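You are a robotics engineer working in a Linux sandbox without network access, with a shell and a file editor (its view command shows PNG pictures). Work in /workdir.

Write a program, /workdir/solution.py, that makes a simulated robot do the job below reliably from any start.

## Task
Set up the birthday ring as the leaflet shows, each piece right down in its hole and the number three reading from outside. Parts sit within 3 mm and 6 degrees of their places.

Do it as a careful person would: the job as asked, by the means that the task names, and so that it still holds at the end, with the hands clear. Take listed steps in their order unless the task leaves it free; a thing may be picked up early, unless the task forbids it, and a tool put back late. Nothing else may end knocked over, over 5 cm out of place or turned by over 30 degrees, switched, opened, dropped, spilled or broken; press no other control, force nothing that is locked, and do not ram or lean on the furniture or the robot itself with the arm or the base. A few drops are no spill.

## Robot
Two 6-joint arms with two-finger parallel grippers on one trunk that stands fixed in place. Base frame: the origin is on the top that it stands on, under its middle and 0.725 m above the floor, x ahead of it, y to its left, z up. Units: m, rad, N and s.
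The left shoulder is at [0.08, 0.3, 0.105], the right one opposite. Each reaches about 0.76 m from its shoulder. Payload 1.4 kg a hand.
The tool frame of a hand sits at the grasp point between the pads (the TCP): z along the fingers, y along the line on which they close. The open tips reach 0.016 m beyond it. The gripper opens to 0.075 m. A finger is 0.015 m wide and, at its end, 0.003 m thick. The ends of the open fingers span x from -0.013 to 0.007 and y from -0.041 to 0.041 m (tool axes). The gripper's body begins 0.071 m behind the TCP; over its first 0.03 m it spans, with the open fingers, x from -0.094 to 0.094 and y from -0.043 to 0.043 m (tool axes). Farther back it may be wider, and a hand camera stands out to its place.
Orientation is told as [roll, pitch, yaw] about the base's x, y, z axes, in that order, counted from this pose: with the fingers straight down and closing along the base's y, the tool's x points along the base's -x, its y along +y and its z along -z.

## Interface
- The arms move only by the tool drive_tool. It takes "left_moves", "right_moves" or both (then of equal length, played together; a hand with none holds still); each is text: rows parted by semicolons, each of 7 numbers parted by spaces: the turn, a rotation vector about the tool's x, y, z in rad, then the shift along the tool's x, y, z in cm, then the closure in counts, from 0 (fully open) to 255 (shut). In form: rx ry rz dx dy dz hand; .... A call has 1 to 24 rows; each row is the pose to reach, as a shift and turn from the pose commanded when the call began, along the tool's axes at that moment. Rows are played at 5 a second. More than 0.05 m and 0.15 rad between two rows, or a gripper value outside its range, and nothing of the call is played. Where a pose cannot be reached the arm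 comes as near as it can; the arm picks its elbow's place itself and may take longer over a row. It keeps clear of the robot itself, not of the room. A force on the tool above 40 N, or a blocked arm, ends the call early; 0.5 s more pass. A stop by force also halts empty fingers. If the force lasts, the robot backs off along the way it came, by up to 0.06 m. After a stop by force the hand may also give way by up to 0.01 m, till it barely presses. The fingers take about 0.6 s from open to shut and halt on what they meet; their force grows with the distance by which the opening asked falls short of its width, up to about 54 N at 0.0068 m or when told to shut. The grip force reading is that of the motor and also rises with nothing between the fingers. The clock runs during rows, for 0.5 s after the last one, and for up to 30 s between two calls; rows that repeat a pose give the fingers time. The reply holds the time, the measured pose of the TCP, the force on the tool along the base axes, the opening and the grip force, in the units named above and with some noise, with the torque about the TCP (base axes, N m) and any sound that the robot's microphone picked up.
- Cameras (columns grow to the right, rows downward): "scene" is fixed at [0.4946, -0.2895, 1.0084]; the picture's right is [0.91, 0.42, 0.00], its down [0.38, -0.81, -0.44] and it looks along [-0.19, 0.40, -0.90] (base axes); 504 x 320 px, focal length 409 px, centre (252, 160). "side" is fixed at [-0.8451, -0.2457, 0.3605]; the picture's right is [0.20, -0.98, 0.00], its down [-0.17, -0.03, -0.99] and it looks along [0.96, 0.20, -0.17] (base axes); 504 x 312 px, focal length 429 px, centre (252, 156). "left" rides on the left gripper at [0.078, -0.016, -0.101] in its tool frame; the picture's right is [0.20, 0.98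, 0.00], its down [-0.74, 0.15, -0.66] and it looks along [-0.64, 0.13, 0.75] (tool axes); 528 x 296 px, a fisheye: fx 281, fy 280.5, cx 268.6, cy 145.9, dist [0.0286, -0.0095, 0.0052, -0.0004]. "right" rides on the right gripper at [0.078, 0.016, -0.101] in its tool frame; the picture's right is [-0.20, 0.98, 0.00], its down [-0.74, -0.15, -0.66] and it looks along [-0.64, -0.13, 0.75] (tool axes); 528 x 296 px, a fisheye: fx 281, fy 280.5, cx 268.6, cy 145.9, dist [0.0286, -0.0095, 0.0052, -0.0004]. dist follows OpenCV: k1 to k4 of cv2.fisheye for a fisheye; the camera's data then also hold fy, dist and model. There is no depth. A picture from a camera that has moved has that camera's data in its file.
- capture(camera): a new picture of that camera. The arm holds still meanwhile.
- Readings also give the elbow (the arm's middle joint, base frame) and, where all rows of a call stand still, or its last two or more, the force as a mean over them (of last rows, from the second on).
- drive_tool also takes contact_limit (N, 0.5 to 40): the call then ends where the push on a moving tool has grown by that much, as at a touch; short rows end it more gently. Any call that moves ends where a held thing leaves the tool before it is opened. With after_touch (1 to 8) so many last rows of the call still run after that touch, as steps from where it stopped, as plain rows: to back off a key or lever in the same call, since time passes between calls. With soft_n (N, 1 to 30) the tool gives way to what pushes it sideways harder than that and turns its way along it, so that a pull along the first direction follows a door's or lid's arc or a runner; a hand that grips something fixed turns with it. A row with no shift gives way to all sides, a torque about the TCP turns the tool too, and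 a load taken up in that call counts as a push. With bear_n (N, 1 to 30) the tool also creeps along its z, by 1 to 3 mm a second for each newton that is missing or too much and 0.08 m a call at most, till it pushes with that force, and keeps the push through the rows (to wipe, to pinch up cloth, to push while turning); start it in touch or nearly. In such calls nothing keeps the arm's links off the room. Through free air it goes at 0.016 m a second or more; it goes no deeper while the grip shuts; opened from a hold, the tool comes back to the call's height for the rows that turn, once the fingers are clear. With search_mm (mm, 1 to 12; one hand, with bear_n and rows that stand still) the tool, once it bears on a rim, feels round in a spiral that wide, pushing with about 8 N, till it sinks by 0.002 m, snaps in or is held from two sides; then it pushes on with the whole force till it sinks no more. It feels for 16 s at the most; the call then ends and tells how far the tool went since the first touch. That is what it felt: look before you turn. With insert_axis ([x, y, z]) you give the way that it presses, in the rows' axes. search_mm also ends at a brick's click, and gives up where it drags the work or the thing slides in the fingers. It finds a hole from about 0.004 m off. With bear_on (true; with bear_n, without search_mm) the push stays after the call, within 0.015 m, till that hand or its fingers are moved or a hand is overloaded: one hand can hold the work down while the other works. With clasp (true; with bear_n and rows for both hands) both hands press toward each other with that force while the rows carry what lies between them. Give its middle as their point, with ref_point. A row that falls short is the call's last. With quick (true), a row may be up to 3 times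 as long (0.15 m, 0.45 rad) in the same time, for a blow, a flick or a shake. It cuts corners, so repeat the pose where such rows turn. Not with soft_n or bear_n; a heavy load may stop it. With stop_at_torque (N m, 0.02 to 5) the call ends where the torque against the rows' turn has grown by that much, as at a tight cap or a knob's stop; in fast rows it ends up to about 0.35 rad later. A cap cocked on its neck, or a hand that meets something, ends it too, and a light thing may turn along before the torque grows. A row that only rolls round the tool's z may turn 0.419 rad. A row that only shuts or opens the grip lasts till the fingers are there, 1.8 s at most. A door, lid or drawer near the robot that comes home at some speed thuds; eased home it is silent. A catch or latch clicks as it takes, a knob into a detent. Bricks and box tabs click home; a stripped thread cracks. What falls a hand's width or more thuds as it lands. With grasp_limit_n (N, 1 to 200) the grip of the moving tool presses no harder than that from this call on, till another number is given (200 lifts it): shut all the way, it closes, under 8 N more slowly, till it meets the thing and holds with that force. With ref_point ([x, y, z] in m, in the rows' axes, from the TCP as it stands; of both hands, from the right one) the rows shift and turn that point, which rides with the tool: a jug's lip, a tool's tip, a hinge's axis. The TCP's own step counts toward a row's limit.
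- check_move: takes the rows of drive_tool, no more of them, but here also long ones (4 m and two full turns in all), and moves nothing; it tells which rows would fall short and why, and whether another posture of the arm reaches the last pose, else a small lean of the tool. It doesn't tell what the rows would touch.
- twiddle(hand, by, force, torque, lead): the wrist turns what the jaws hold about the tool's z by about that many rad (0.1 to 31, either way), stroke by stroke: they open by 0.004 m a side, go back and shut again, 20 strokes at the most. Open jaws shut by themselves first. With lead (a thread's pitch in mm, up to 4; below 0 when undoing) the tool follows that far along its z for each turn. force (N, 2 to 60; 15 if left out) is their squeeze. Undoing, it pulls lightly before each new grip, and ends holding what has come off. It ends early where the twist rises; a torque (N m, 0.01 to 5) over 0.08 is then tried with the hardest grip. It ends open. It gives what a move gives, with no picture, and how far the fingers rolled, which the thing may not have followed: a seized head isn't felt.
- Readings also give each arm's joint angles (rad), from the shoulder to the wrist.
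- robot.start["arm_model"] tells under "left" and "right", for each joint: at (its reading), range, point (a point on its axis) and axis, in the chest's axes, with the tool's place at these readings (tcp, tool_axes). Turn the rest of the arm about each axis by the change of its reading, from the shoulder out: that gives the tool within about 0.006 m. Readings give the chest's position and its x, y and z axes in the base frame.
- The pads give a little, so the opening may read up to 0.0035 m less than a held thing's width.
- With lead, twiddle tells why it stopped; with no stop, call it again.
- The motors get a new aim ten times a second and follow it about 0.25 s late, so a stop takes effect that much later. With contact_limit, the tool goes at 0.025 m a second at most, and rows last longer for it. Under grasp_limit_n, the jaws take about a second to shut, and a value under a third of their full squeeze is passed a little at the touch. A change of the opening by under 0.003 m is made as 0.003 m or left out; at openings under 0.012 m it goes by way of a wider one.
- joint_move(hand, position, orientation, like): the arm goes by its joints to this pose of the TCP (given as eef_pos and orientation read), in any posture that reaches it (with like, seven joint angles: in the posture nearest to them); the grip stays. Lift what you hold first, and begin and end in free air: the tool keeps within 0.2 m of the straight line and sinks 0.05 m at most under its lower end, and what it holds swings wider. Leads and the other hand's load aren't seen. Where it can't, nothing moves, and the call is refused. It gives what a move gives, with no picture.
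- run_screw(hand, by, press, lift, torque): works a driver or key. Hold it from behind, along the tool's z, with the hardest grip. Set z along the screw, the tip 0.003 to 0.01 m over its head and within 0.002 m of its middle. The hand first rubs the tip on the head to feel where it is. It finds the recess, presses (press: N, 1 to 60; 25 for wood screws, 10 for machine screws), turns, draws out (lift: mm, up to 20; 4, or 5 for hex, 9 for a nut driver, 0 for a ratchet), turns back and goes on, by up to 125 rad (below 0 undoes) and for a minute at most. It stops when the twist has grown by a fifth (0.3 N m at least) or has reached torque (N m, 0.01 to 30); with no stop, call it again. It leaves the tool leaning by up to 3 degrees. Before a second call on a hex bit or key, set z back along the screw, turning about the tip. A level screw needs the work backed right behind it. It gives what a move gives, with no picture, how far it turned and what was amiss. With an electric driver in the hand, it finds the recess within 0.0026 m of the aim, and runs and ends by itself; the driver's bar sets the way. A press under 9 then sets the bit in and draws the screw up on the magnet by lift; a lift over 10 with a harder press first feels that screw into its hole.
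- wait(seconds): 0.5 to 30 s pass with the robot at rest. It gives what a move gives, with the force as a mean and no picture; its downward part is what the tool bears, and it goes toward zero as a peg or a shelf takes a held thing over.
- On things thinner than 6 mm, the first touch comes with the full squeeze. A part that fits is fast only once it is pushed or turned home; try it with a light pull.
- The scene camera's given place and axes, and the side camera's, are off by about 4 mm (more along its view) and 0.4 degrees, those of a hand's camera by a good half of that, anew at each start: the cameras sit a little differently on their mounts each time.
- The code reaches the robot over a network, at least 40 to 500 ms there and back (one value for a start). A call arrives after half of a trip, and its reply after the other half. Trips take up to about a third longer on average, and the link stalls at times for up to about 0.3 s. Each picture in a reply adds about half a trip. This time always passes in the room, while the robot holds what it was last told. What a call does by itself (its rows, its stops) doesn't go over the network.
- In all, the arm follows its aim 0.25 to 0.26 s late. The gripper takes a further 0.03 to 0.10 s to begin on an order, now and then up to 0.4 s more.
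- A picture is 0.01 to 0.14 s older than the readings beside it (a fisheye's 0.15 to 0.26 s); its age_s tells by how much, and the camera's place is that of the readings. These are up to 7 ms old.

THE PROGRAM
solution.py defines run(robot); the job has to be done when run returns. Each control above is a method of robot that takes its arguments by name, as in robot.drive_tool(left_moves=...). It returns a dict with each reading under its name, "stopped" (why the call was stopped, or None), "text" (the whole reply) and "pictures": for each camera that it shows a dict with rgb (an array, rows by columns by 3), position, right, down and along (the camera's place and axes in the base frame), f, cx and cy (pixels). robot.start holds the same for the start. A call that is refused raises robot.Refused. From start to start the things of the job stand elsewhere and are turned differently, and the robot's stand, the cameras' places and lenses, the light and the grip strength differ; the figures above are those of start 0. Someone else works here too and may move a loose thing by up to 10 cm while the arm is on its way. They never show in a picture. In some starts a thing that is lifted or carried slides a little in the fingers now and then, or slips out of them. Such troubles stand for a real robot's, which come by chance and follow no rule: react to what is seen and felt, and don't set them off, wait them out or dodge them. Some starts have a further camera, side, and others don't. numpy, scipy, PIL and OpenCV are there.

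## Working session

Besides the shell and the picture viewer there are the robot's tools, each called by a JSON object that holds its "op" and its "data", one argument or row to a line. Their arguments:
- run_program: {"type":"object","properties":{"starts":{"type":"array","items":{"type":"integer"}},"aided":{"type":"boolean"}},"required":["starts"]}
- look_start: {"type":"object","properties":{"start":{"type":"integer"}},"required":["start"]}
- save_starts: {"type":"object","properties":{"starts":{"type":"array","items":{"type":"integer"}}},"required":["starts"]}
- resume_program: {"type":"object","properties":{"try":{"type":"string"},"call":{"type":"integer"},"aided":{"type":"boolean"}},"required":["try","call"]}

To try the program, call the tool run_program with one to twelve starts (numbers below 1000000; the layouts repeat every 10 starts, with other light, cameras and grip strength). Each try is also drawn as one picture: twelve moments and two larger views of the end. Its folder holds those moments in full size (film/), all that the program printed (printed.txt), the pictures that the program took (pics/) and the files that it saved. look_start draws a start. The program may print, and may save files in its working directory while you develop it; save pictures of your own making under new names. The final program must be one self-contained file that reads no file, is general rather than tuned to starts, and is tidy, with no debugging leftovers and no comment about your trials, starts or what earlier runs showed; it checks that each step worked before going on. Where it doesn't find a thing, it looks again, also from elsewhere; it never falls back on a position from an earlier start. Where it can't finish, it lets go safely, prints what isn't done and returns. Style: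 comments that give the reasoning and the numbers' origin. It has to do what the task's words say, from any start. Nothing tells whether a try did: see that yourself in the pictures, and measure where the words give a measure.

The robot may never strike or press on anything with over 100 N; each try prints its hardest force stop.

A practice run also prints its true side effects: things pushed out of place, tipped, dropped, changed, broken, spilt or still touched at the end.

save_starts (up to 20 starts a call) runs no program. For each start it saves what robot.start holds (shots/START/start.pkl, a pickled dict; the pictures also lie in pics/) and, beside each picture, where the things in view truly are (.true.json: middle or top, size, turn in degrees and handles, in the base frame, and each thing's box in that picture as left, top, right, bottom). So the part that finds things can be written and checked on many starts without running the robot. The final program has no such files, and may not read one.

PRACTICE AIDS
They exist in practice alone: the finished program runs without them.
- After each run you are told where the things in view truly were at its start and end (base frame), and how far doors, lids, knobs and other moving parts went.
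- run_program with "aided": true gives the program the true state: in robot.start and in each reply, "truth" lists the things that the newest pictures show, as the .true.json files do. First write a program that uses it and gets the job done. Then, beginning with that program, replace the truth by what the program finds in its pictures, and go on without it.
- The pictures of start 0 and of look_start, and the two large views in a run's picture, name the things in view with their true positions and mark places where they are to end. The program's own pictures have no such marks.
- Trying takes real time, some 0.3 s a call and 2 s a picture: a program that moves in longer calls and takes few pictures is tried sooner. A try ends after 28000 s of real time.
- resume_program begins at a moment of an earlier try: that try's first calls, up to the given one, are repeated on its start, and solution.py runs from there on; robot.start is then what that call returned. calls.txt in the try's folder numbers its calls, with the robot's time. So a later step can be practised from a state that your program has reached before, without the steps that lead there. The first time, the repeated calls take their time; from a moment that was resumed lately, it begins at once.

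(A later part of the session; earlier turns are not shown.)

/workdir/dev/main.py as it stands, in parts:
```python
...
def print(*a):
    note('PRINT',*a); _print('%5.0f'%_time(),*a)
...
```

{"op": "run_program", "data": {
  "starts": [48,54,44,46,47,23],
  "aided": true
}}

```text
start 48: the program ran to its end; ended at 892 s after 506 calls; force stops 0; side effects: none; picture: runs/019_start48/film.png
truly, at the start (base frame, m): birthday ring middle [0.3, 0.118, 0.01], turned -138.0 degrees; candle holder middle [0.471, 0.36, 0.02], turned -37.0 degrees; red birthday candle middle [0.471, 0.226, 0.051], turned -37.0 degrees; candle holder middle [0.439, 0.317, 0.02], turned -37.0 degrees; yellow birthday candle middle [0.535, 0.312, 0.051], turned -37.0 degrees; candle holder middle [0.407, 0.274, 0.02], turned -37.0 degrees; blue birthday candle middle [0.503, 0.269, 0.051], turned -37.0 degrees; wooden number three middle [0.114, -0.083, 0.043], turned -136.0 degrees; wooden fir tree middle [0.155, -0.044, 0.04], turned -136.0 degrees; wooden toadstool middle [0.077, -0.119, 0.037], turned -136.0 degrees; candle tray middle [0.471, 0.293, 0.009], turned -127.0 degrees; birthday ring leaflet middle [0.495, -0.188, 0.133], turned -134.0 degrees; figure tray middle [0.116, -0.082, 0.009], turned -136.0 degrees
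truly, at the end (base frame, m): birthday ring middle [0.302, 0.119, 0.01], turned -139.0 degrees; candle holder middle [0.471, 0.36, 0.02], turned -37.0 degrees; red birthday candle middle [0.33, 0.2, 0.056], turned -41.0 degrees; candle holder middle [0.33, 0.2, 0.02], turned -71.0 degrees; yellow birthday candle middle [0.536, 0.312, 0.051], turned -37.0 degrees; candle holder middle [0.407, 0.273, 0.02], turned -37.0 degrees; blue birthday candle middle [0.503, 0.269, 0.051], turned -37.0 degrees; wooden number three middle [0.245, 0.182, 0.043], turned -140.0 degrees; wooden fir tree middle [0.155, -0.045, 0.04], turned -136.0 degrees; wooden toadstool middle [0.077, -0.12, 0.037], turned -136.0 degrees; birthday ring leaflet middle [0.495, -0.188, 0.133], turned -134.0 degrees; candle tray middle [0.471, 0.293, 0.009], turned -127.0 degrees; figure tray middle [0.116, -0.082, 0.009], turned -136.0 degrees
truly, parts that move: brown carton left bottom flap turns from 90 (shut) to 0 (open) degrees: 0 at the start, 0 to 0 on the way, 0 at the end
  892 The birthday ring is set up.

start 54: the program ran to its end; ended at 1183 s after 661 calls; force stops 0; side effects: none; picture: runs/019_start54/film.png
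truly, at the start (base frame, m): birthday ring middle [0.276, -0.212, 0.01], turned -90.0 degrees; candle holder middle [0.23, 0.15, 0.02], turned 1.0 degrees; red birthday candle middle [0.313, 0.044, 0.051], turned 1.0 degrees; candle holder middle [0.232, 0.096, 0.02], turned 1.0 degrees; yellow birthday candle middle [0.31, 0.152, 0.051], turned 1.0 degrees; candle holder middle [0.233, 0.042, 0.02], turned 1.0 degrees; blue birthday candle middle [0.311, 0.098, 0.051], turned 1.0 degrees; wooden number three middle [0.289, -0.443, 0.043], turned -87.0 degrees; wooden fir tree middle [0.286, -0.387, 0.04], turned -87.0 degrees; wooden toadstool middle [0.292, -0.495, 0.037], turned -87.0 degrees; figure tray middle [0.289, -0.441, 0.009], turned -87.0 degrees; birthday ring leaflet middle [0.607, -0.171, 0.133], turned -91.0 degrees; candle tray middle [0.272, 0.097, 0.009], turned -89.0 degrees
truly, at the end (base frame, m): birthday ring middle [0.283, -0.207, 0.01], turned -82.0 degrees; candle holder middle [0.23, 0.15, 0.02], turned 1.0 degrees; red birthday candle middle [0.313, 0.044, 0.051], turned 1.0 degrees; candle holder middle [0.232, 0.096, 0.02], turned 1.0 degrees; yellow birthday candle middle [0.31, 0.152, 0.051], turned 1.0 degrees; candle holder middle [0.231, -0.14, 0.02], turned -14.0 degrees; blue birthday candle middle [0.311, 0.098, 0.051], turned 1.0 degrees; wooden number three middle [0.257, -0.213, 0.007], turned 14.0 degrees; wooden fir tree middle [0.287, -0.388, 0.04], turned -87.0 degrees; wooden toadstool middle [0.293, -0.496, 0.037], turned -87.0 degrees; figure tray middle [0.29, -0.442, 0.009], turned -87.0 degrees; candle tray middle [0.272, 0.097, 0.009], turned -89.0 degrees; birthday ring leaflet middle [0.607, -0.171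, 0.133], turned -91.0 degrees
  585 Trouble: the arm can't get there
  821 Trouble: the arm can't get there
  840 Trouble: the arm can't get there
  859 Trouble: the arm can't get there
  877 Trouble: the arm can't get there
 1154 Trouble: the number three is not in the fingers as it should be
 1154 Giving up: 6 attempts have failed
 1183 Not done (hole 0 is the front one): number three in hole 0, red candle in hole 5

start 44: the program ran to its end; ended at 1918 s after 1365 calls; force stops 0; side effects: none; picture: runs/019_start44/film.png
truly, at the start (base frame, m): birthday ring middle [0.276, -0.212, 0.01], turned -90.0 degrees; candle holder middle [0.23, 0.15, 0.02], turned 1.0 degrees; red birthday candle middle [0.313, 0.044, 0.051], turned 1.0 degrees; candle holder middle [0.232, 0.096, 0.02], turned 1.0 degrees; yellow birthday candle middle [0.31, 0.152, 0.051], turned 1.0 degrees; candle holder middle [0.233, 0.042, 0.02], turned 1.0 degrees; blue birthday candle middle [0.311, 0.098, 0.051], turned 1.0 degrees; wooden number three middle [0.289, -0.443, 0.043], turned -87.0 degrees; wooden fir tree middle [0.286, -0.387, 0.04], turned -87.0 degrees; wooden toadstool middle [0.292, -0.495, 0.037], turned -87.0 degrees; figure tray middle [0.289, -0.441, 0.009], turned -87.0 degrees; birthday ring leaflet middle [0.607, -0.171, 0.133], turned -91.0 degrees; candle tray middle [0.272, 0.097, 0.009], turned -89.0 degrees
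truly, at the end (base frame, m): birthday ring middle [0.279, -0.21, 0.01], turned -91.0 degrees; candle holder middle [0.23, 0.151, 0.02], turned 1.0 degrees; red birthday candle middle [0.363, -0.212, 0.056], turned -29.0 degrees; candle holder middle [0.232, 0.097, 0.02], turned 1.0 degrees; yellow birthday candle middle [0.31, 0.153, 0.051], turned 1.0 degrees; candle holder middle [0.364, -0.212, 0.02], turned -57.0 degrees; blue birthday candle middle [0.312, 0.099, 0.051], turned 1.0 degrees; wooden number three middle [0.194, -0.21, 0.043], turned -91.0 degrees; wooden fir tree middle [0.287, -0.388, 0.04], turned -87.0 degrees; wooden toadstool middle [0.293, -0.495, 0.037], turned -87.0 degrees; figure tray middle [0.29, -0.441, 0.009], turned -87.0 degrees; candle tray middle [0.272, 0.098, 0.009], turned -89.0 degrees; birthday ring leaflet middle [0.607, -0.171, 0.133], turned -91.0 degrees
  992 Trouble: the red candle does not go into its hole
 1446 Trouble: the red candle does not go into its hole
 1918 The birthday ring is set up.

start 46: the program ran to its end; ended at 792 s after 528 calls; force stops 0; side effects: none; picture: runs/019_start46/film.png
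truly, at the start (base frame, m): birthday ring middle [0.293, 0.098, 0.01], turned -140.0 degrees; candle holder middle [0.464, 0.347, 0.02], turned -36.0 degrees; red birthday candle middle [0.466, 0.212, 0.051], turned -36.0 degrees; candle holder middle [0.432, 0.303, 0.02], turned -36.0 degrees; yellow birthday candle middle [0.529, 0.3, 0.051], turned -36.0 degrees; candle holder middle [0.401, 0.259, 0.02], turned -36.0 degrees; blue birthday candle middle [0.498, 0.256, 0.051], turned -36.0 degrees; wooden number three middle [0.099, -0.089, 0.043], turned -138.0 degrees; wooden fir tree middle [0.14, -0.051, 0.04], turned -138.0 degrees; wooden toadstool middle [0.06, -0.124, 0.037], turned -138.0 degrees; candle tray middle [0.465, 0.279, 0.009], turned -126.0 degrees; figure tray middle [0.1, -0.087, 0.009], turned -138.0 degrees; birthday ring leaflet middle [0.563, -0.09, 0.133], turned -131.0 degrees
truly, at the end (base frame, m): birthday ring middle [0.3, 0.102, 0.01], turned -145.0 degrees; candle holder middle [0.464, 0.347, 0.02], turned -36.0 degrees; red birthday candle middle [0.215, 0.095, 0.056], turned -74.0 degrees; candle holder middle [0.432, 0.303, 0.02], turned -36.0 degrees; yellow birthday candle middle [0.529, 0.3, 0.051], turned -36.0 degrees; candle holder middle [0.215, 0.095, 0.02], turned -104.0 degrees; blue birthday candle middle [0.497, 0.257, 0.051], turned -36.0 degrees; wooden number three middle [0.25, 0.171, 0.043], turned -144.0 degrees; wooden fir tree middle [0.14, -0.052, 0.04], turned -138.0 degrees; wooden toadstool middle [0.06, -0.124, 0.037], turned -138.0 degrees; candle tray middle [0.465, 0.28, 0.009], turned -126.0 degrees; figure tray middle [0.1, -0.088, 0.009], turned -138.0 degrees; birthday ring leaflet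 middle [0.563, -0.09, 0.133], turned -131.0 degrees
  792 The birthday ring is set up.

start 47: the program ran to its end; ended at 845 s after 540 calls; force stops 0; side effects: none; picture: runs/019_start47/film.png
truly, at the start (base frame, m): birthday ring middle [0.332, 0.14, 0.01], turned -140.0 degrees; candle holder middle [0.523, 0.4, 0.02], turned -47.0 degrees; red birthday candle middle [0.498, 0.268, 0.051], turned -47.0 degrees; candle holder middle [0.483, 0.363, 0.02], turned -47.0 degrees; yellow birthday candle middle [0.577, 0.341, 0.051], turned -47.0 degrees; candle holder middle [0.444, 0.326, 0.02], turned -47.0 degrees; blue birthday candle middle [0.538, 0.304, 0.051], turned -47.0 degrees; wooden number three middle [0.122, -0.074, 0.043], turned -144.0 degrees; wooden fir tree middle [0.167, -0.041, 0.04], turned -144.0 degrees; wooden toadstool middle [0.08, -0.104, 0.037], turned -144.0 degrees; birthday ring leaflet middle [0.508, -0.179, 0.133], turned -137.0 degrees; candle tray middle [0.511, 0.334, 0.009], turned -137.0 degrees; figure tray middle [0.124, -0.073, 0.009], turned -144.0 degrees
truly, at the end (base frame, m): birthday ring middle [0.336, 0.139, 0.01], turned -140.0 degrees; candle holder middle [0.523, 0.4, 0.02], turned -47.0 degrees; red birthday candle middle [0.391, 0.073, 0.056], turned -79.0 degrees; candle holder middle [0.484, 0.363, 0.02], turned -47.0 degrees; yellow birthday candle middle [0.578, 0.341, 0.051], turned -47.0 degrees; candle holder middle [0.39, 0.073, 0.02], turned -79.0 degrees; blue birthday candle middle [0.538, 0.304, 0.051], turned -47.0 degrees; wooden number three middle [0.281, 0.203, 0.043], turned -141.0 degrees; wooden fir tree middle [0.167, -0.041, 0.04], turned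 -144.0 degrees; wooden toadstool middle [0.08, -0.105, 0.037], turned -144.0 degrees; birthday ring leaflet middle [0.508, -0.179, 0.133], turned -137.0 degrees; candle tray middle [0.511, 0.334, 0.009], turned -137.0 degrees; figure tray middle [0.123, -0.073, 0.009], turned -144.0 degrees
  845 The birthday ring is set up.

start 23: the program ran to its end; ended at 718 s after 497 calls; force stops 0; side effects: none; picture: runs/019_start23/film.png
truly, at the start (base frame, m): birthday ring middle [0.287, 0.081, 0.01], turned -133.0 degrees; candle holder middle [0.482, 0.351, 0.02], turned -51.0 degrees; red birthday candle middle [0.448, 0.221, 0.051], turned -51.0 degrees; candle holder middle [0.44, 0.317, 0.02], turned -51.0 degrees; yellow birthday candle middle [0.533, 0.288, 0.051], turned -51.0 degrees; candle holder middle [0.398, 0.283, 0.02], turned -51.0 degrees; blue birthday candle middle [0.491, 0.254, 0.051], turned -51.0 degrees; wooden number three middle [0.11, -0.083, 0.043], turned -128.0 degrees; wooden fir tree middle [0.144, -0.039, 0.04], turned -128.0 degrees; wooden toadstool middle [0.078, -0.124, 0.037], turned -128.0 degrees; candle tray middle [0.465, 0.286, 0.009], turned -141.0 degrees; figure tray middle [0.111, -0.081, 0.009], turned -128.0 degrees; birthday ring leaflet middle [0.56, -0.089, 0.133], turned -132.0 degrees
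truly, at the end (base frame, m): birthday ring middle [0.29, 0.08, 0.01], turned -133.0 degrees; candle holder middle [0.483, 0.351, 0.02], turned -51.0 degrees; red birthday candle middle [0.352, 0.022, 0.056], turned -81.0 degrees; candle holder middle [0.441, 0.317, 0.02], turned -51.0 degrees; yellow birthday candle middle [0.533, 0.289, 0.051], turned -51.0 degrees; candle holder middle [0.352, 0.023, 0.02], turned -81.0 degrees; blue birthday candle middle [0.492, 0.255, 0.051], turned -51.0 degrees; wooden number three middle [0.226, 0.137, 0.043], turned -135.0 degrees; wooden fir tree middle [0.145, -0.039, 0.04], turned -128.0 degrees; wooden toadstool middle [0.078, -0.125, 0.037], turned -128.0 degrees; figure tray middle [0.111, -0.082, 0.009], turned -128.0 degrees; candle tray middle [0.466, 0.286, 0.009], turned -141.0 degrees; birthday ring leaflet middle [0.56, -0.089, 0.133], turned -132.0 degrees
  718 The birthday ring is set up.
```

```bash
cd /workdir && cat > dev/exp.py <<'E'
import glob,re,sys
for f in sorted(glob.glob(f'runs/{sys.argv[1]}*/notes.txt')):
    print(f); row=''
    for l in open(f):
        w=l.split(); v=[float(x) for x in re.findall(r'-?\d+\.?\d*(?:e-?\d+)?',l)]
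        if len(w)<2: continue
        if w[1]=='pressed':
            if row: print(row)
            row='%4d P %4.1f %4.1f %4.1f'%tuple(v[:4])
        if w[1]=='twisted' and row: row+=' |%5.1f %4.1f %5.1f F%2d'%(*v[1:4],v[6])
        if w[1]=='seat' and row: row+=' S %.2f %.1f'%(v[1],v[4])
        if w[1]=='result': row+=' '+w[2][:4]+' '+w[-3][0]+w[-2][0]
        if w[1] in('PRINT',): row+=' '+l.strip()[:60]
    print(row)
E
python3 dev/exp.py 019_start44 | cut -c1-150; python3 dev/exp.py 019_start54 | cut -c1-170 | head -30
```

```text
runs/019_start44/notes.txt
  62 P  1.0 -0.3 -3.5 |  1.6 -0.4  -4.8 F 4 |  1.1 -0.2  -9.5 F-2 | -0.0 -0.1 -15.9 F14 S 0.63 0.3 cand TT
  85 P  1.3 -1.4 -4.1 |  2.3 -1.5  -5.0 F 3 |  1.7 -1.2 -11.3 F-1 |  0.9 -0.5 -15.6 F15 S 0.65 0.1 cand TT
 109 P  1.6 -0.5 -2.3 |  1.9  0.5  -4.2 F 1 |  1.4  0.0  -9.1 F-1 |  0.6  1.0 -15.1 F12 S 0.60 0.3 cand TT
 132 P  1.4 -0.6 -2.3 |  1.8 -0.9  -4.9 F 1 |  1.2 -1.1  -8.4 F-3 |  0.5 -0.7 -15.3 F12 S 0.64 -0.1 cand TT
 162 P  0.8  0.0 -2.1 |  1.3 -0.3  -3.9 F 0 |  1.1  1.4  -9.4 F 0 | -0.3  0.1 -15.5 F14 S 0.59 -0.2 S 0.74 -0.0
 218 P  3.6  0.6 -1.7 |  0.7 -0.8  -4.8 F 2 |  1.1 -0.0  -9.3 F 0 |  0.6 -1.4 -16.9 F17 numb TT
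 242 P  3.3 -0.5 -2.4 |  0.5 -0.3  -4.4 F 4 |  1.4  0.1  -9.3 F 2 |  0.2 -0.4 -15.7 F12 numb TT
 266 P  3.5 -0.1 -2.2 |  1.3 -0.7  -4.4 F 4 |  2.0 -0.1  -8.1 F 2 |  1.2 -0.9 -16.2 F16 S 0.92 0.3 numb TT
 290 P  1.7  2.0 -0.4 |  0.8  0.1  -4.1 F 3 |  0.8  0.5  -8.9 F 1 |  0.0 -0.8 -16.2 F17 numb TT
 316 P  2.9  1.5 -0.9 |  0.7 -0.6  -4.3 F 0 |  1.8  0.1  -8.8 F 1 |  0.6 -0.1 -16.2 F13 numb TT
 340 P  1.6 -0.8 -2.4 |  1.2 -1.1  -4.2 F 0 |  1.1 -0.6  -8.3 F 1 |  0.8 -0.6 -16.1 F12 numb TT
 374 P  1.2 -1.2 -3.1 |  0.7 -0.9  -4.3 F 5 |  0.5 -0.4  -9.0 F 2 |  0.6 -1.3 -16.5 F17
 398 P  2.2 -0.5 -3.1 |  1.8 -0.4  -4.9 F 1 |  1.3  0.3 -10.2 F 1 |  0.6 -1.1 -17.2 F17
 424 P  2.3 -0.9 -3.2 |  1.4 -0.9  -4.7 F-1 |  1.7 -0.0 -10.0 F 1 |  0.9 -1.3 -17.3 F17
 449 P  1.5  0.1 -2.7 |  1.4  0.3  -4.6 F 6 |  1.3  0.4  -9.0 F 0 |  0.3 -0.7 -17.1 F17 S 0.92 0.1 S 0.99 0.9 S 0.96 -0.7 |  0.1 -0.1 -15.1 F14 S 0.96
 548 P  2.7  2.0 -0.6 | -2.7  0.3  -3.5 F 1 | -0.5  0.5  -8.2 F 1 | -0.8 -0.6 -25.0 F 8 red TT
 571 P  3.9  0.3 -1.0 |  2.9 -0.7  -1.7 F11 | -2.2  0.3  -6.0 F 1 | -0.2 -0.7 -11.4 F 0 | -0.5 -0.3 -25.2 F13 red TT
 600 P  5.9  1.0  0.4 |  4.5  0.9  -0.3 F 7 | -2.3 -1.2  -2.5 F 0 |  0.4  0.1  -8.9 F 0 |  0.3 -0.3 -24.7 F 8 red TT
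 626 P  3.7 -0.2 -0.4 |  2.1 -0.7  -1.0 F 9 | -3.2  1.8  -4.1 F-2 | -0.7  0.5 -10.2 F 0 | -0.6  0.6 -24.9 F13 red TT
 652 P  3.3 -0.1 -0.3 |  1.9 -1.3  -1.5 F 6 | -2.3 -0.3  -4.8 F-1 |  0.0 -1.9 -10.0 F 2 | -0.2 -0.6 -24.9 F13 red TT
 678 P  2.2 -0.1 -1.2 | -2.3  0.6  -4.6 F-1 | -0.6 -0.4 -10.0 F 0 | -0.3 -0.1 -25.0 F10 red TT
 701 P  1.5 -1.1 -1.3 | -1.2 -1.2  -5.5 F 1 | -0.1 -1.2 -10.6 F 0 |  0.2 -0.6 -25.2 F14 red TT
 724 P  1.5 -0.9 -1.2 | -2.1  0.2  -4.6 F 0 | -0.4  0.9 -10.2 F 0 | -0.4  0.6 -24.7 F11 red TT
 749 P  2.1  1.0 -0.9 | -2.4 -0.9  -4.2 F 0 | -0.1 -0.8  -9.5 F 1 | -0.5 -0.5 -24.8 F12 red TT
 772 P  2.6 -2.3 -0.5 |  2.4 -1.2  -1.1 F10 | -2.8  0.8  -6.3 F-1 | -0.8 -1.0 -13.2 F 1 | -0.5 -0.3 -25.2 F16 red TT
 809 P -0.5  0.2 -3.0 | -1.0  1.6  -3.9 F 0 |  1.1  0.7  -8.8 F-1 | -0.6  0.6 -24.3 F11
 833 P  1.2 -0.5 -4.2 | -0.9 -0.5  -5.7 F 1 |  1.6  0.5  -9.1 F-1 | -1.1  0.6 -24.4 F11
 857 P  2.3 -1.7 -1.8 |  0.2 -1.1  -5.0 F 0 |  1.6  0.7  -9.0 F-1 |  0.3  0.1 -24.0 F14
 881 P  0.9  1.8 -2.7 | -1.6  2.7  -4.3 F 0 |  0.7  0.6  -9.6 F-2 | -0.3  1.3 -23.5 F 6
 905 P  3.6 -0.4  0.2 |  0.8  1.5  -2.6 F 0 | -1.1 -1.5  -3.4 F 1 |  1.7 -0.7  -6.5 F-1 | -0.4  0.4 -23.8 F 9
 931 P -0.1 -0.4 -2.5 | -1.3  1.3  -5.6 F 2 |  1.4 -0.1  -8.7 F-1 | -0.5  0.6 -24.0 F15
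 955 P  1.4 -1.3 -2.5 | -0.6 -0.4  -6.5 F 0 |  2.1 -0.5  -8.9 F-2 |  0.2  0.2 -24.2 F15
 978 P  3.9  2.3  0.3 |  3.7  2.4  -0.3 F11 |  2.7  0.9  -0.9 F 8 |  2.4  1.6  -1.6 F19 992 PRINT Trouble: the red candle does not go into its hole
1010 P  1.1 -0.0 -2.4 | -0.7  0.9  -5.2 F 0 |  2.0 -0.6  -8.7 F-2 | -0.5  1.0 -23.7 F12 red TT
1032 P  1.8 -0.6 -2.6 | -0.7 -0.4  -6.2 F 0 |  1.5 -0.3  -9.6 F-1 | -0.6  0.3 -23.9 F12 S 0.94 -0.9 red TT
1058 P  3.9 -1.7 -0.3 |  3.4 -1.2  -0.7 F10 | -1.5  0.7  -3.8 F 0 |  1.7 -1.5  -9.1 F-2 | -0.2 -0.5 -24.1 F13 red TT
1084 P  3.8  1.0 -0.3 |  3.1 -0.6  -0.9 F10 | -1.4  0.4  -4.6 F 0 |  1.6 -0.8  -9.2 F-1 | -0.6 -0.3 -24.2 F12 red TT
1109 P  3.9  2.2  0.2 |  2.9  0.7  -0.4 F 6 |  1.4  1.0  -0.3 F 3 |  2.7  0.9  -1.2 F14 S 0.69 0.0 red FF
1133 P  2.2 -2.1  0.1 | -0.3 -0.4  -5.4 F 0 |  1.0 -1.3 -10.8 F-1 | -0.0  0.6 -24.1 F11 red TT
1157 P  4.7 -0.1 -0.1 |  4.2 -1.3  -0.8 F16 |  3.5  0.6  -0.5 F 6 |  2.8 -1.0  -1.2 F20 red FF
1181 P  0.2  0.7 -1.0 | -1.5  0.5  -4.0 F 1 |  1.0  0.6  -7.5 F-1 | -0.5  1.1 -24.0 F10 red TT
1205 P  3.4  0.7 -0.5 | -0.8  1.8  -5.9 F 0 |  1.6  0.0  -9.5 F-1 | -1.1  1.2 -24.4 F13 red TT
1229 P  4.5  0.2 -0.1 |  4.1  0.3  -0.3 F11 |  2.8 -0.1  -0.4 F 4 |  2.3  0.0  -1.5 F19 S 0.69 0.0 red FF
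1263 P  1.4  0.8 -1.1 | -2.5  0.8  -3.8 F-1 | -0.7 -0.4 -10.3 F 0 | -0.9  0.3 -25.3 F10
1285 P  1.8  0.1 -1.3 | -2.5 -0.5  -4.6 F 1 | -0.8 -0.9  -9.7 F 0 | -1.4  0.1 -25.0 F10
1307 P  2.1 -2.4 -0.5 |  1.5 -1.1  -1.8 F 9 | -3.1  0.1  -4.2 F-2 | -0.2 -1.1 -10.6 F 0 | -0.7  0.0 -25.4 F16
1335 P  1.6  1.8 -1.2 | -1.9  1.3  -5.2 F-2 |  0.1  0.3 -10.8 F 1 | -0.5 -0.9 -25.3 F11
1359 P  3.9 -1.0 -0.3 |  2.8 -0.8  -0.8 F10 | -3.1  0.1  -4.8 F-1 | -0.6 -0.9 -11.0 F 0 | -0.9 -1.0 -24.9 F13
1385 P  0.1 -0.2 -2.5 | -2.6 -0.6  -5.5 F-2 |  0.2  0.1 -10.2 F 0 | -0.1  0.4 -25.5 F13
1407 P  3.4 -0.2 -0.2 |  2.9 -2.1  -0.6 F 7 |  2.4  0.4  -0.6 F 8 | -0.3 -0.2 -11.1 F 0 | -0.5  0.9 -25.0 F11
1433 P  3.0 -0.1 -0.0 | -1.7  0.7  -4.7 F 1 | -0.4  0.0 -10.9 F 1 | -0.4  0.1 -24.5 F16 1446 PRINT Trouble: the red candle does not go into its hole
1470 P  5.0 -0.9 -0.3 |  5.4 -0.9  -0.4 F12 |  5.3  0.4  -0.3 F11 |  5.5 -0.8  -1.7 F22 red FF
1494 P  4.9  0.6  0.2 |  4.5  1.8  -0.1 F 8 |  3.7 -0.1  -0.0 F 7 |  4.3  1.0  -1.2 F17 S 0.72 -0.0 red FF
1520 P  1.3  0.5 -3.8 | -0.4 -0.9  -6.7 F 1 |  1.7 -0.8 -10.3 F-1 |  0.2  0.9 -24.4 F16 red TT
1542 P  3.8  2.5  0.6 |  4.0  4.2  -0.1 F11 |  3.2  0.8  -0.2 F10 |  3.5  1.8  -1.2 F19 S 0.68 -0.0 red FF
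1565 P  3.8  0.3 -0.7 |  2.9  0.3  -1.2 F10 | -1.1 -0.6  -4.0 F 0 |  1.8  0.5  -9.6 F-1 |  0.5 -0.0 -24.3 F11 red TT
1591 P  0.1  1.2 -3.2 | -1.1  0.7  -5.1 F 2 |  1.6  0.6 -10.7 F-1 |  0.0  0.3 -23.9 F13 red TT
1620 P  3.6 -0.3 -0.7 |  2.9 -1.2  -0.8 F 4 | -1.2  0.5  -3.2 F 0 |  1.6 -1.2  -8.7 F-1 | -0.5 -0.8 -24.1 F11 red TT
1648 P  4.3 -0.2 -1.1 |  3.5 -0.2  -1.6 F 9 | -0.7 -0.1  -5.0 F-1 |  1.8 -1.3 -10.0 F-1 | -1.2  0.0 -24.9 F13 red TT
1674 P  1.6 -1.0 -2.6 | -1.0  0.3  -5.5 F 0 |  1.4 -1.0  -9.0 F-1 | -0.6 -0.3 -23.9 F14 red TT
1698 P  3.3  2.0  0.3 |  4.5  0.1   0.1 F11 |  3.9 -0.9  -0.2 F10 |  3.6 -0.9  -2.2 F22 red FF
1732 P  0.0 -0.6 -2.9 | -0.2  0.0  -4.0 F 0 |  1.5  0.4  -8.5 F-2 |  0.0  0.5 -23.5 F13
1761 P -1.4  0.6 -2.3 | -1.0  0.1  -3.7 F-1 |  0.9  1.4  -8.0 F-2 | -0.9  0.1 -23.7 F12
1789 P  2.5 -3.1  0.3 |  2.9 -1.1  -0.4 F 5 | -1.8  0.8  -1.5 F 0 |  1.7 -0.9  -7.6 F-1 | -0.4  0.0 -24.1 F 7
1817 P  0.3  1.5 -3.3 | -0.6  0.7  -6.2 F 1 |  1.3 -0.4 -10.3 F-1 | -0.7 -0.0 -24.7 F16
1839 P  1.1 -0.6 -1.6 | -0.7  0.5  -5.0 F 1 |  1.7  1.0  -8.8 F-2 | -0.1  0.2 -24.2 F13
1868 P -0.8 -0.4  0.4 | -2.0 -0.8  -2.4 F 1 | -0.1  0.2  -2.5 F-2 |  1.5 -1.2  -5.4 F-2
1892 P  3.3 -2.2 -0.3 |  2.9 -0.8  -0.6 F 9 | -0.7  0.4  -3.9 F 1 |  1.3 -0.7  -9.1 F-2 | -0.9 -0.5 -24.1 F14 S 0.72 0.7 S 0.98 -1.3 S 0.95 0.0 S 0.93
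runs/019_start54/notes.txt
  79 P  1.5 -0.5 -1.6 |  1.0  0.1  -2.9 F 1 |  0.1 -0.1  -2.8 F-1 | -0.2  0.2  -8.9 F-2 | -0.9  0.3 -15.9 F17 S 0.82 0.5 cand TT
 110 P  0.3 -1.5  0.8 |  1.9 -0.6  -2.9 F 1 | -0.9 -0.7  -3.8 F 0 | -1.2 -1.3 -10.0 F-1 | -1.9 -1.1 -15.9 F16 S 0.83 0.4 cand TT
 144 P  1.9 -1.3 -3.0 |  1.7 -0.3  -4.5 F 4 |  1.6 -1.2 -10.1 F-1 |  0.7 -0.7 -15.6 F13 S 0.80 0.4 cand TT
 172 P  1.8  0.7 -2.9 |  1.4  0.1  -3.6 F 1 |  2.0  0.8  -9.2 F-2 |  0.7 -0.1 -15.8 F13 S 0.69 0.6 cand TT
 218 P  4.8 -0.2 -0.2 |  4.3 -1.0  -0.7 F 9 | -1.0  0.7  -3.3 F 0 | -1.3 -0.7  -8.7 F 0 | -1.0 -0.1 -13.6 F13 S 0.75 0.5 S 0.81 0.0
 288 P  1.8 -0.3 -3.0 |  1.0  0.0  -4.9 F 1 |  1.6  1.0  -9.7 F 2 |  1.1  0.3 -16.6 F14 S 0.89 -0.8 numb TT
 325 P  2.8 -0.4 -3.2 |  1.2 -0.7  -5.0 F 3 |  1.9  0.4  -9.2 F 0 |  1.2  0.3 -16.6 F12 numb TT
 354 P  3.6  0.1 -3.2 |  1.3  0.1  -4.8 F 2 |  1.8  0.3  -9.1 F 1 |  1.1  0.4 -16.7 F12 S 0.91 -0.7 numb TT
 388 P  2.0 -0.2 -1.9 |  1.6 -0.7  -4.3 F 2 |  2.7  0.3  -9.5 F 1 |  2.1 -0.6 -17.4 F13 S 0.93 -0.4 numb TT
 418 P  3.1  1.1 -2.1 |  1.4  0.3  -4.3 F 0 |  2.5  0.9  -9.1 F 2 |  1.3  0.4 -16.5 F13 S 0.96 -0.7 numb TT
 451 P  2.2  0.9 -1.6 |  1.3  0.2  -4.1 F-1 |  2.4  0.4  -8.6 F 2 |  1.2  0.3 -16.9 F13 numb TT
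 490 P  1.5 -0.5 -3.0 |  0.2  0.1  -5.4 F 0 |  0.2  0.6 -10.6 F 2 |  0.4  0.4 -17.3 F12
 521 P  2.4 -0.1 -2.9 |  0.7 -0.1  -3.9 F 0 |  1.6  0.6  -8.1 F 1 |  1.4  0.1 -16.9 F12 S 0.96 -0.8 S 0.99 -0.2 S 0.74 -3.9 585 PRINT Trouble: the arm can't get there
 619 P  1.4  0.9  0.8 |  0.1  0.8   0.1 F22 | -0.3  1.0  -0.1 F21 |  0.4  2.4  -1.5 F38 S 0.62 13.8 numb FF
 655 P  1.0 -0.3 -0.0 |  0.5 -0.8  -0.0 F10 | -0.1 -1.1   0.0 F 6 |  4.1 -0.9  -8.0 F-1 |  4.6 -0.7 -14.3 F14 S 0.85 1.0 numb TT
 689 P  3.2  1.1 -1.3 |  2.0  0.2  -2.5 F 1 | -0.8  0.5  -2.1 F 0 |  1.8  0.3  -7.5 F 0 |  1.5  0.0 -15.0 F10 S 0.78 0.2 numb TT
 722 P  3.6 -0.3 -2.5 |  2.3  0.3  -3.9 F 0 |  3.0 -0.2  -8.8 F 0 |  3.1 -0.4 -16.5 F15 S 0.74 -0.1 numb TT
 752 P  2.8  1.0 -2.1 |  1.7  0.7  -3.7 F-1 |  2.6 -0.2  -9.1 F-1 |  2.2  0.2 -16.4 F14 S 0.75 -0.0 numb TT
 782 P  1.3  0.1  0.6 |  1.6 -0.3  -2.7 F 0 | -1.9  0.2  -3.0 F-1 |  0.4 -0.2  -8.2 F-2 | -0.2 -0.3 -15.5 F12 S 0.91 0.2 numb TT 821 PRINT Trouble: the arm can't get ther
 914 P  3.1  1.1 -1.6 |  1.3  0.8  -3.6 F 0 |  2.2  0.3  -7.7 F 0 |  2.3  0.2 -15.0 F12 S 0.73 -1.4 numb TT
 942 P  1.8 -0.4 -2.1 |  2.0 -0.1  -4.0 F 0 |  2.7 -0.6  -8.8 F 0 |  2.5 -0.0 -16.7 F13 S 0.83 -0.5 numb TT
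 971 P  3.7  0.0 -3.9 |  1.8 -1.2  -4.5 F 1 |  3.0 -1.2 -10.1 F 0 |  2.2 -0.9 -16.9 F16 S 0.65 -0.9 numb TT
1000 P  2.0  1.4 -0.4 |  1.6 -0.1  -3.9 F-1 |  2.4 -1.1  -8.3 F 0 |  2.5 -0.1 -17.0 F16 S 0.78 0.2 numb TT
1028 P  2.8 -0.4 -2.4 |  1.5 -0.3  -4.3 F 2 |  2.7 -0.7  -9.2 F-1 |  2.4  0.1 -15.9 F13 S 0.83 -0.5 numb TT
1058 P  2.6 -0.7 -1.2 |  0.4 -1.0  -4.0 F-2 |  3.3 -1.7  -8.0 F-2 |  2.4 -1.1 -16.0 F15 S 0.79 -0.5 numb TT
1106 P  0.5  0.2 -2.4 | -5.2 -1.4  -5.4 F 4 | -3.6  0.3  -9.4 F-1 | -5.3 -0.4 -13.7 F22 S 0.84 5.5
1135 P  2.6 -1.1 -3.6 |  1.1 -1.4  -4.4 F10 | -5.4 -1.5  -5.7 F16 |-24.4 -0.9 -11.2 F14 1154 PRINT Trouble: the number three is not in the fingers a 1154 PRINT Giving up:
```

```bash
cd /workdir && for s in 48 46 47 23; do python3 dev/exp.py 019_start$s | awk 'NR==1 || gsub(/\|/,"|")!=3 || /F[FT]$/ || / TF/' | cut -c1-140; done
```

```text
runs/019_start48/notes.txt
 158 P  1.8 -0.3 -2.6 |  1.7 -0.6  -2.8 F 1 | -0.8  0.6  -3.6 F 1 | -0.1  0.7  -8.4 F-1 | -0.2  0.8 -15.4 F12 S 0.76 1.0 cand TT
 300 P  3.5  0.1 -1.3 |  1.0  0.4  -2.6 F 5 | -1.4  0.1  -3.6 F 1 |  1.7  0.9  -8.6 F-1 |  0.8  0.8 -15.8 F10 S 0.91 -0.3 numb TT
 334 P  2.5  1.9 -1.4 |  0.8  0.6  -2.6 F10 | -2.0 -0.1  -4.3 F 0 |  0.8  0.7  -9.8 F-1 |  0.1  1.0 -15.8 F15 S 0.87 -0.5 numb TT
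 366 P  1.6  2.2 -1.6 |  0.1  0.9  -3.0 F 7 |  1.2  2.0  -4.5 F19 S 0.76 10.9 numb FF
 399 P  2.0  2.7 -1.7 |  0.8  1.8  -2.0 F 4 | -2.0  0.2  -3.6 F 0 | -0.5  1.4  -8.7 F-1 | -1.2  1.6 -16.3 F10 S 0.89 -0.5 numb TT
 432 P  3.2  2.0 -1.5 |  1.8  1.6  -2.0 F10 | -0.8  0.4  -2.9 F 5 |  0.6  2.0  -4.5 F23 S 0.76 10.6 numb FF
 484 P  1.1  0.7 -1.8 | -2.3  0.4  -2.7 F 2 | -0.6  0.1  -3.4 F 0 | -1.5  0.8  -7.9 F-2 | -2.0  0.7 -15.6 F11 S 0.85 -0.5 S 0.95 0.5
 554 P  4.1 -0.0  0.0 |  3.2  0.0  -0.6 F10 |  2.9 -0.1  -0.9 F 7 |  3.1  0.4  -1.9 F21 S 0.68 0.6 red FF
 583 P  3.6 -0.4  0.1 |  3.0  0.5  -0.9 F11 |  3.0 -1.1  -0.7 F 7 |  3.4 -0.4  -2.0 F20 S 0.63 -0.2 red FF
 670 P  4.1  0.6  0.8 |  4.2 -0.9   0.4 F11 |  3.0  0.9   0.0 F 6 |  3.0 -0.9  -1.0 F22 S 0.63 -0.1 red FF
 759 P  3.1  1.7  0.3 |  3.3 -0.1  -0.1 F13 | -0.8  0.2  -4.8 F 0 |  1.4  0.7  -9.7 F-1 |  0.2  0.4 -24.0 F18 S 1.00 0.4 red TT
 822 P  4.0  1.8  0.4 |  3.9  0.8  -0.0 F14 |  3.0  0.3  -0.2 F 7 |  2.7  1.7  -1.7 F21 S 0.64 0.2 red FF
runs/019_start46/notes.txt
 115 P  2.5  1.2 -0.6 |  3.5  1.5  -0.8 F11 |  2.7 -0.7  -1.4 F 0 |  1.1 -0.4 -10.1 F-2 |  0.5 -0.7 -15.4 F13 S 0.72 -0.7 cand TT
 144 P  2.3 -0.0 -3.7 |  1.9  0.1  -2.8 F 0 |  0.5  0.1  -2.0 F 1 |  1.0 -0.5  -9.3 F-1 | -0.1  0.1 -15.6 F13 S 0.61 -0.8 cand TT
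 180 P  2.3  0.6 -2.2 |  1.9  0.8  -2.8 F 1 | -0.5 -0.6  -1.9 F 1 |  0.3 -0.2  -9.2 F-2 | -0.8  0.5 -15.7 F11 S 0.62 -1.1 S 0.75 0.4
 244 P  2.9  1.0 -2.2 |  1.6  0.5  -2.8 F 2 | -1.3  0.0  -3.6 F 1 |  2.2  1.1  -9.7 F-2 |  1.6  1.5 -16.6 F10 S 0.87 0.0 numb TT
 274 P  2.4  2.9 -1.6 |  1.8  1.8  -2.1 F 8 | -2.1 -0.4  -3.8 F-1 |  1.7  1.0  -9.0 F-1 |  2.0  1.6 -16.7 F10 S 0.85 0.0 numb TT
 306 P  3.0 -1.0 -0.7 |  1.5 -1.4  -1.4 F 3 | -1.9  0.4  -1.6 F-1 |  1.8  0.7  -7.9 F-3 |  1.1  1.3 -15.9 F 6 S 0.80 0.2 numb TT
 337 P  3.3  0.4 -1.4 |  1.8  0.8  -2.1 F 6 | -2.0  0.2  -3.5 F 0 |  0.8  0.7  -8.8 F 0 |  0.5  1.5 -16.4 F10 S 0.91 0.4 numb TT
 365 P  4.8  0.9 -1.7 |  4.9  0.6  -2.0 F 6 |  2.4  0.3  -2.0 F 1 |  1.4  2.3  -4.1 F21 S 0.60 2.7 numb FF
 393 P  4.0  2.6 -0.8 |  3.8  1.8  -1.4 F 6 | -1.2 -0.2  -3.7 F 0 |  2.8  1.3  -9.6 F 0 |  1.1  1.5 -16.1 F11 S 0.88 -0.0 numb TT
 436 P -0.3 -0.1 -0.5 |  0.5 -0.3  -1.8 F15 | -1.0 -0.4  -5.3 F 0 | -0.9  0.2  -8.5 F 0 | -1.9 -0.2 -16.3 F16 S 0.89 0.3 S 0.94 -0.6
 552 P  0.3  1.6 -1.0 |  0.5  1.3  -1.1 F15 |  1.3  0.7  -0.8 F11 |  4.6  3.0  -3.7 F16 S 0.69 -0.0 red FF
 578 P  0.1 -1.1 -0.2 |  0.8 -0.5  -0.3 F 9 |  0.7 -0.1  -1.6 F-1 |  3.3 -1.2  -7.7 F 0 |  1.6 -1.2 -25.5 F 8 S 0.86 0.1 red TT
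 733 P  1.6 -0.6  0.6 |  2.3 -0.3  -2.4 F 2 |  1.0  0.7  -0.6 F-2 |  2.5 -0.5  -8.7 F-3 |  1.4  0.0 -24.8 F14 S 0.80 0.9 red TT
runs/019_start47/notes.txt
 136 P  2.1  1.8 -0.2 |  3.1 -0.1  -1.0 F 8 |  2.1  0.4  -3.6 F 3 |  2.0  0.9  -9.5 F-1 |  1.5 -0.0 -15.0 F12 S 0.65 0.0 cand TT
 262 P  1.5  0.2 -1.5 |  0.2 -0.7  -2.8 F 6 | -2.0 -0.5  -4.5 F 0 | -1.5 -0.6  -9.1 F-1 | -2.6  0.1 -15.6 F13 S 0.94 -1.0 numb TT
 294 P  3.1  2.6 -0.8 |  1.3  2.3  -1.2 F 8 | -2.5 -1.5  -3.0 F 0 |  0.8  0.1  -8.1 F 0 |  0.2 -0.0 -15.3 F 9 S 0.85 -0.4 numb TT
 323 P  1.1 -0.5 -2.3 |  0.0 -0.6  -2.7 F 7 |  0.3 -0.4  -2.8 F 5 |  0.2  0.6  -4.5 F19 S 0.78 11.5 numb FF
 350 P  1.9  1.9 -1.7 |  1.2  0.1  -3.0 F 8 |  1.3  1.1  -3.9 F18 S 0.78 11.2 numb FF
 373 P  2.5  1.0 -0.9 |  1.9  0.3  -1.5 F 9 | -1.4 -1.2  -3.8 F 0 |  0.4 -0.3  -9.1 F-1 | -0.1  0.3 -15.3 F15 S 0.96 -0.6 numb TT
 406 P  2.2 -0.2 -1.3 |  1.0 -0.8  -2.1 F 4 | -2.4 -0.8  -3.5 F-1 | -0.4 -0.3  -9.1 F-1 | -1.6 -0.3 -15.5 F 8 S 0.92 0.2 numb TT
 540 P  4.6  1.6  0.0 |  4.2  1.5  -0.7 F10 |  3.1 -0.1  -0.6 F 4 |  2.8  1.4  -8.4 F-2 |  0.4  1.1 -24.1 F11 S 1.00 0.2 red TT
 602 P  3.1  1.4  1.0 |  2.9  1.5   0.3 F 6 | -1.5 -1.2  -2.5 F 0 |  1.8  1.2  -8.2 F-1 | -1.0  0.3 -23.2 F 9 S 0.88 0.6 red TT
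 630 P  0.6 -1.1  1.1 |  0.4 -1.4   1.0 F11 |  1.3  0.7  -0.6 F 0 |  2.0  0.2  -8.2 F-2 |  1.0  1.5 -24.0 F12 red TT
 660 P  3.2 -1.9  0.1 |  2.8 -1.4  -0.3 F10 | -0.4  0.2  -4.1 F 0 |  2.2 -1.7  -8.6 F-2 | -0.2  0.3 -23.6 F 8 S 0.94 0.5 red TT
 766 P  4.0  2.1 -0.1 |  3.1  1.6  -0.6 F 9 |  3.0  0.1  -0.5 F 4 |  4.1  1.8  -1.3 F15 S 0.70 0.0 red FF
runs/019_start23/notes.txt
 515 P  4.3 -1.4  0.6 |  4.6 -1.9   0.4 F10 |  3.1  0.5   0.1 F 4 |  3.7 -1.6  -0.9 F15 S 0.65 0.1 red FF
 564 P  4.0 -1.5 -0.1 |  4.5 -0.9  -0.5 F11 |  3.0  0.5  -0.7 F 4 |  1.5 -0.6  -9.6 F-2 | -0.2  0.9 -24.2 F10 S 0.95 0.6 red TT
 661 P  4.5  0.9  0.7 |  5.1 -0.2   0.8 F 9 |  4.9 -0.1   1.2 F 6 |  6.6 -0.3  -0.4 F13 S 0.71 -0.0 red FF
```

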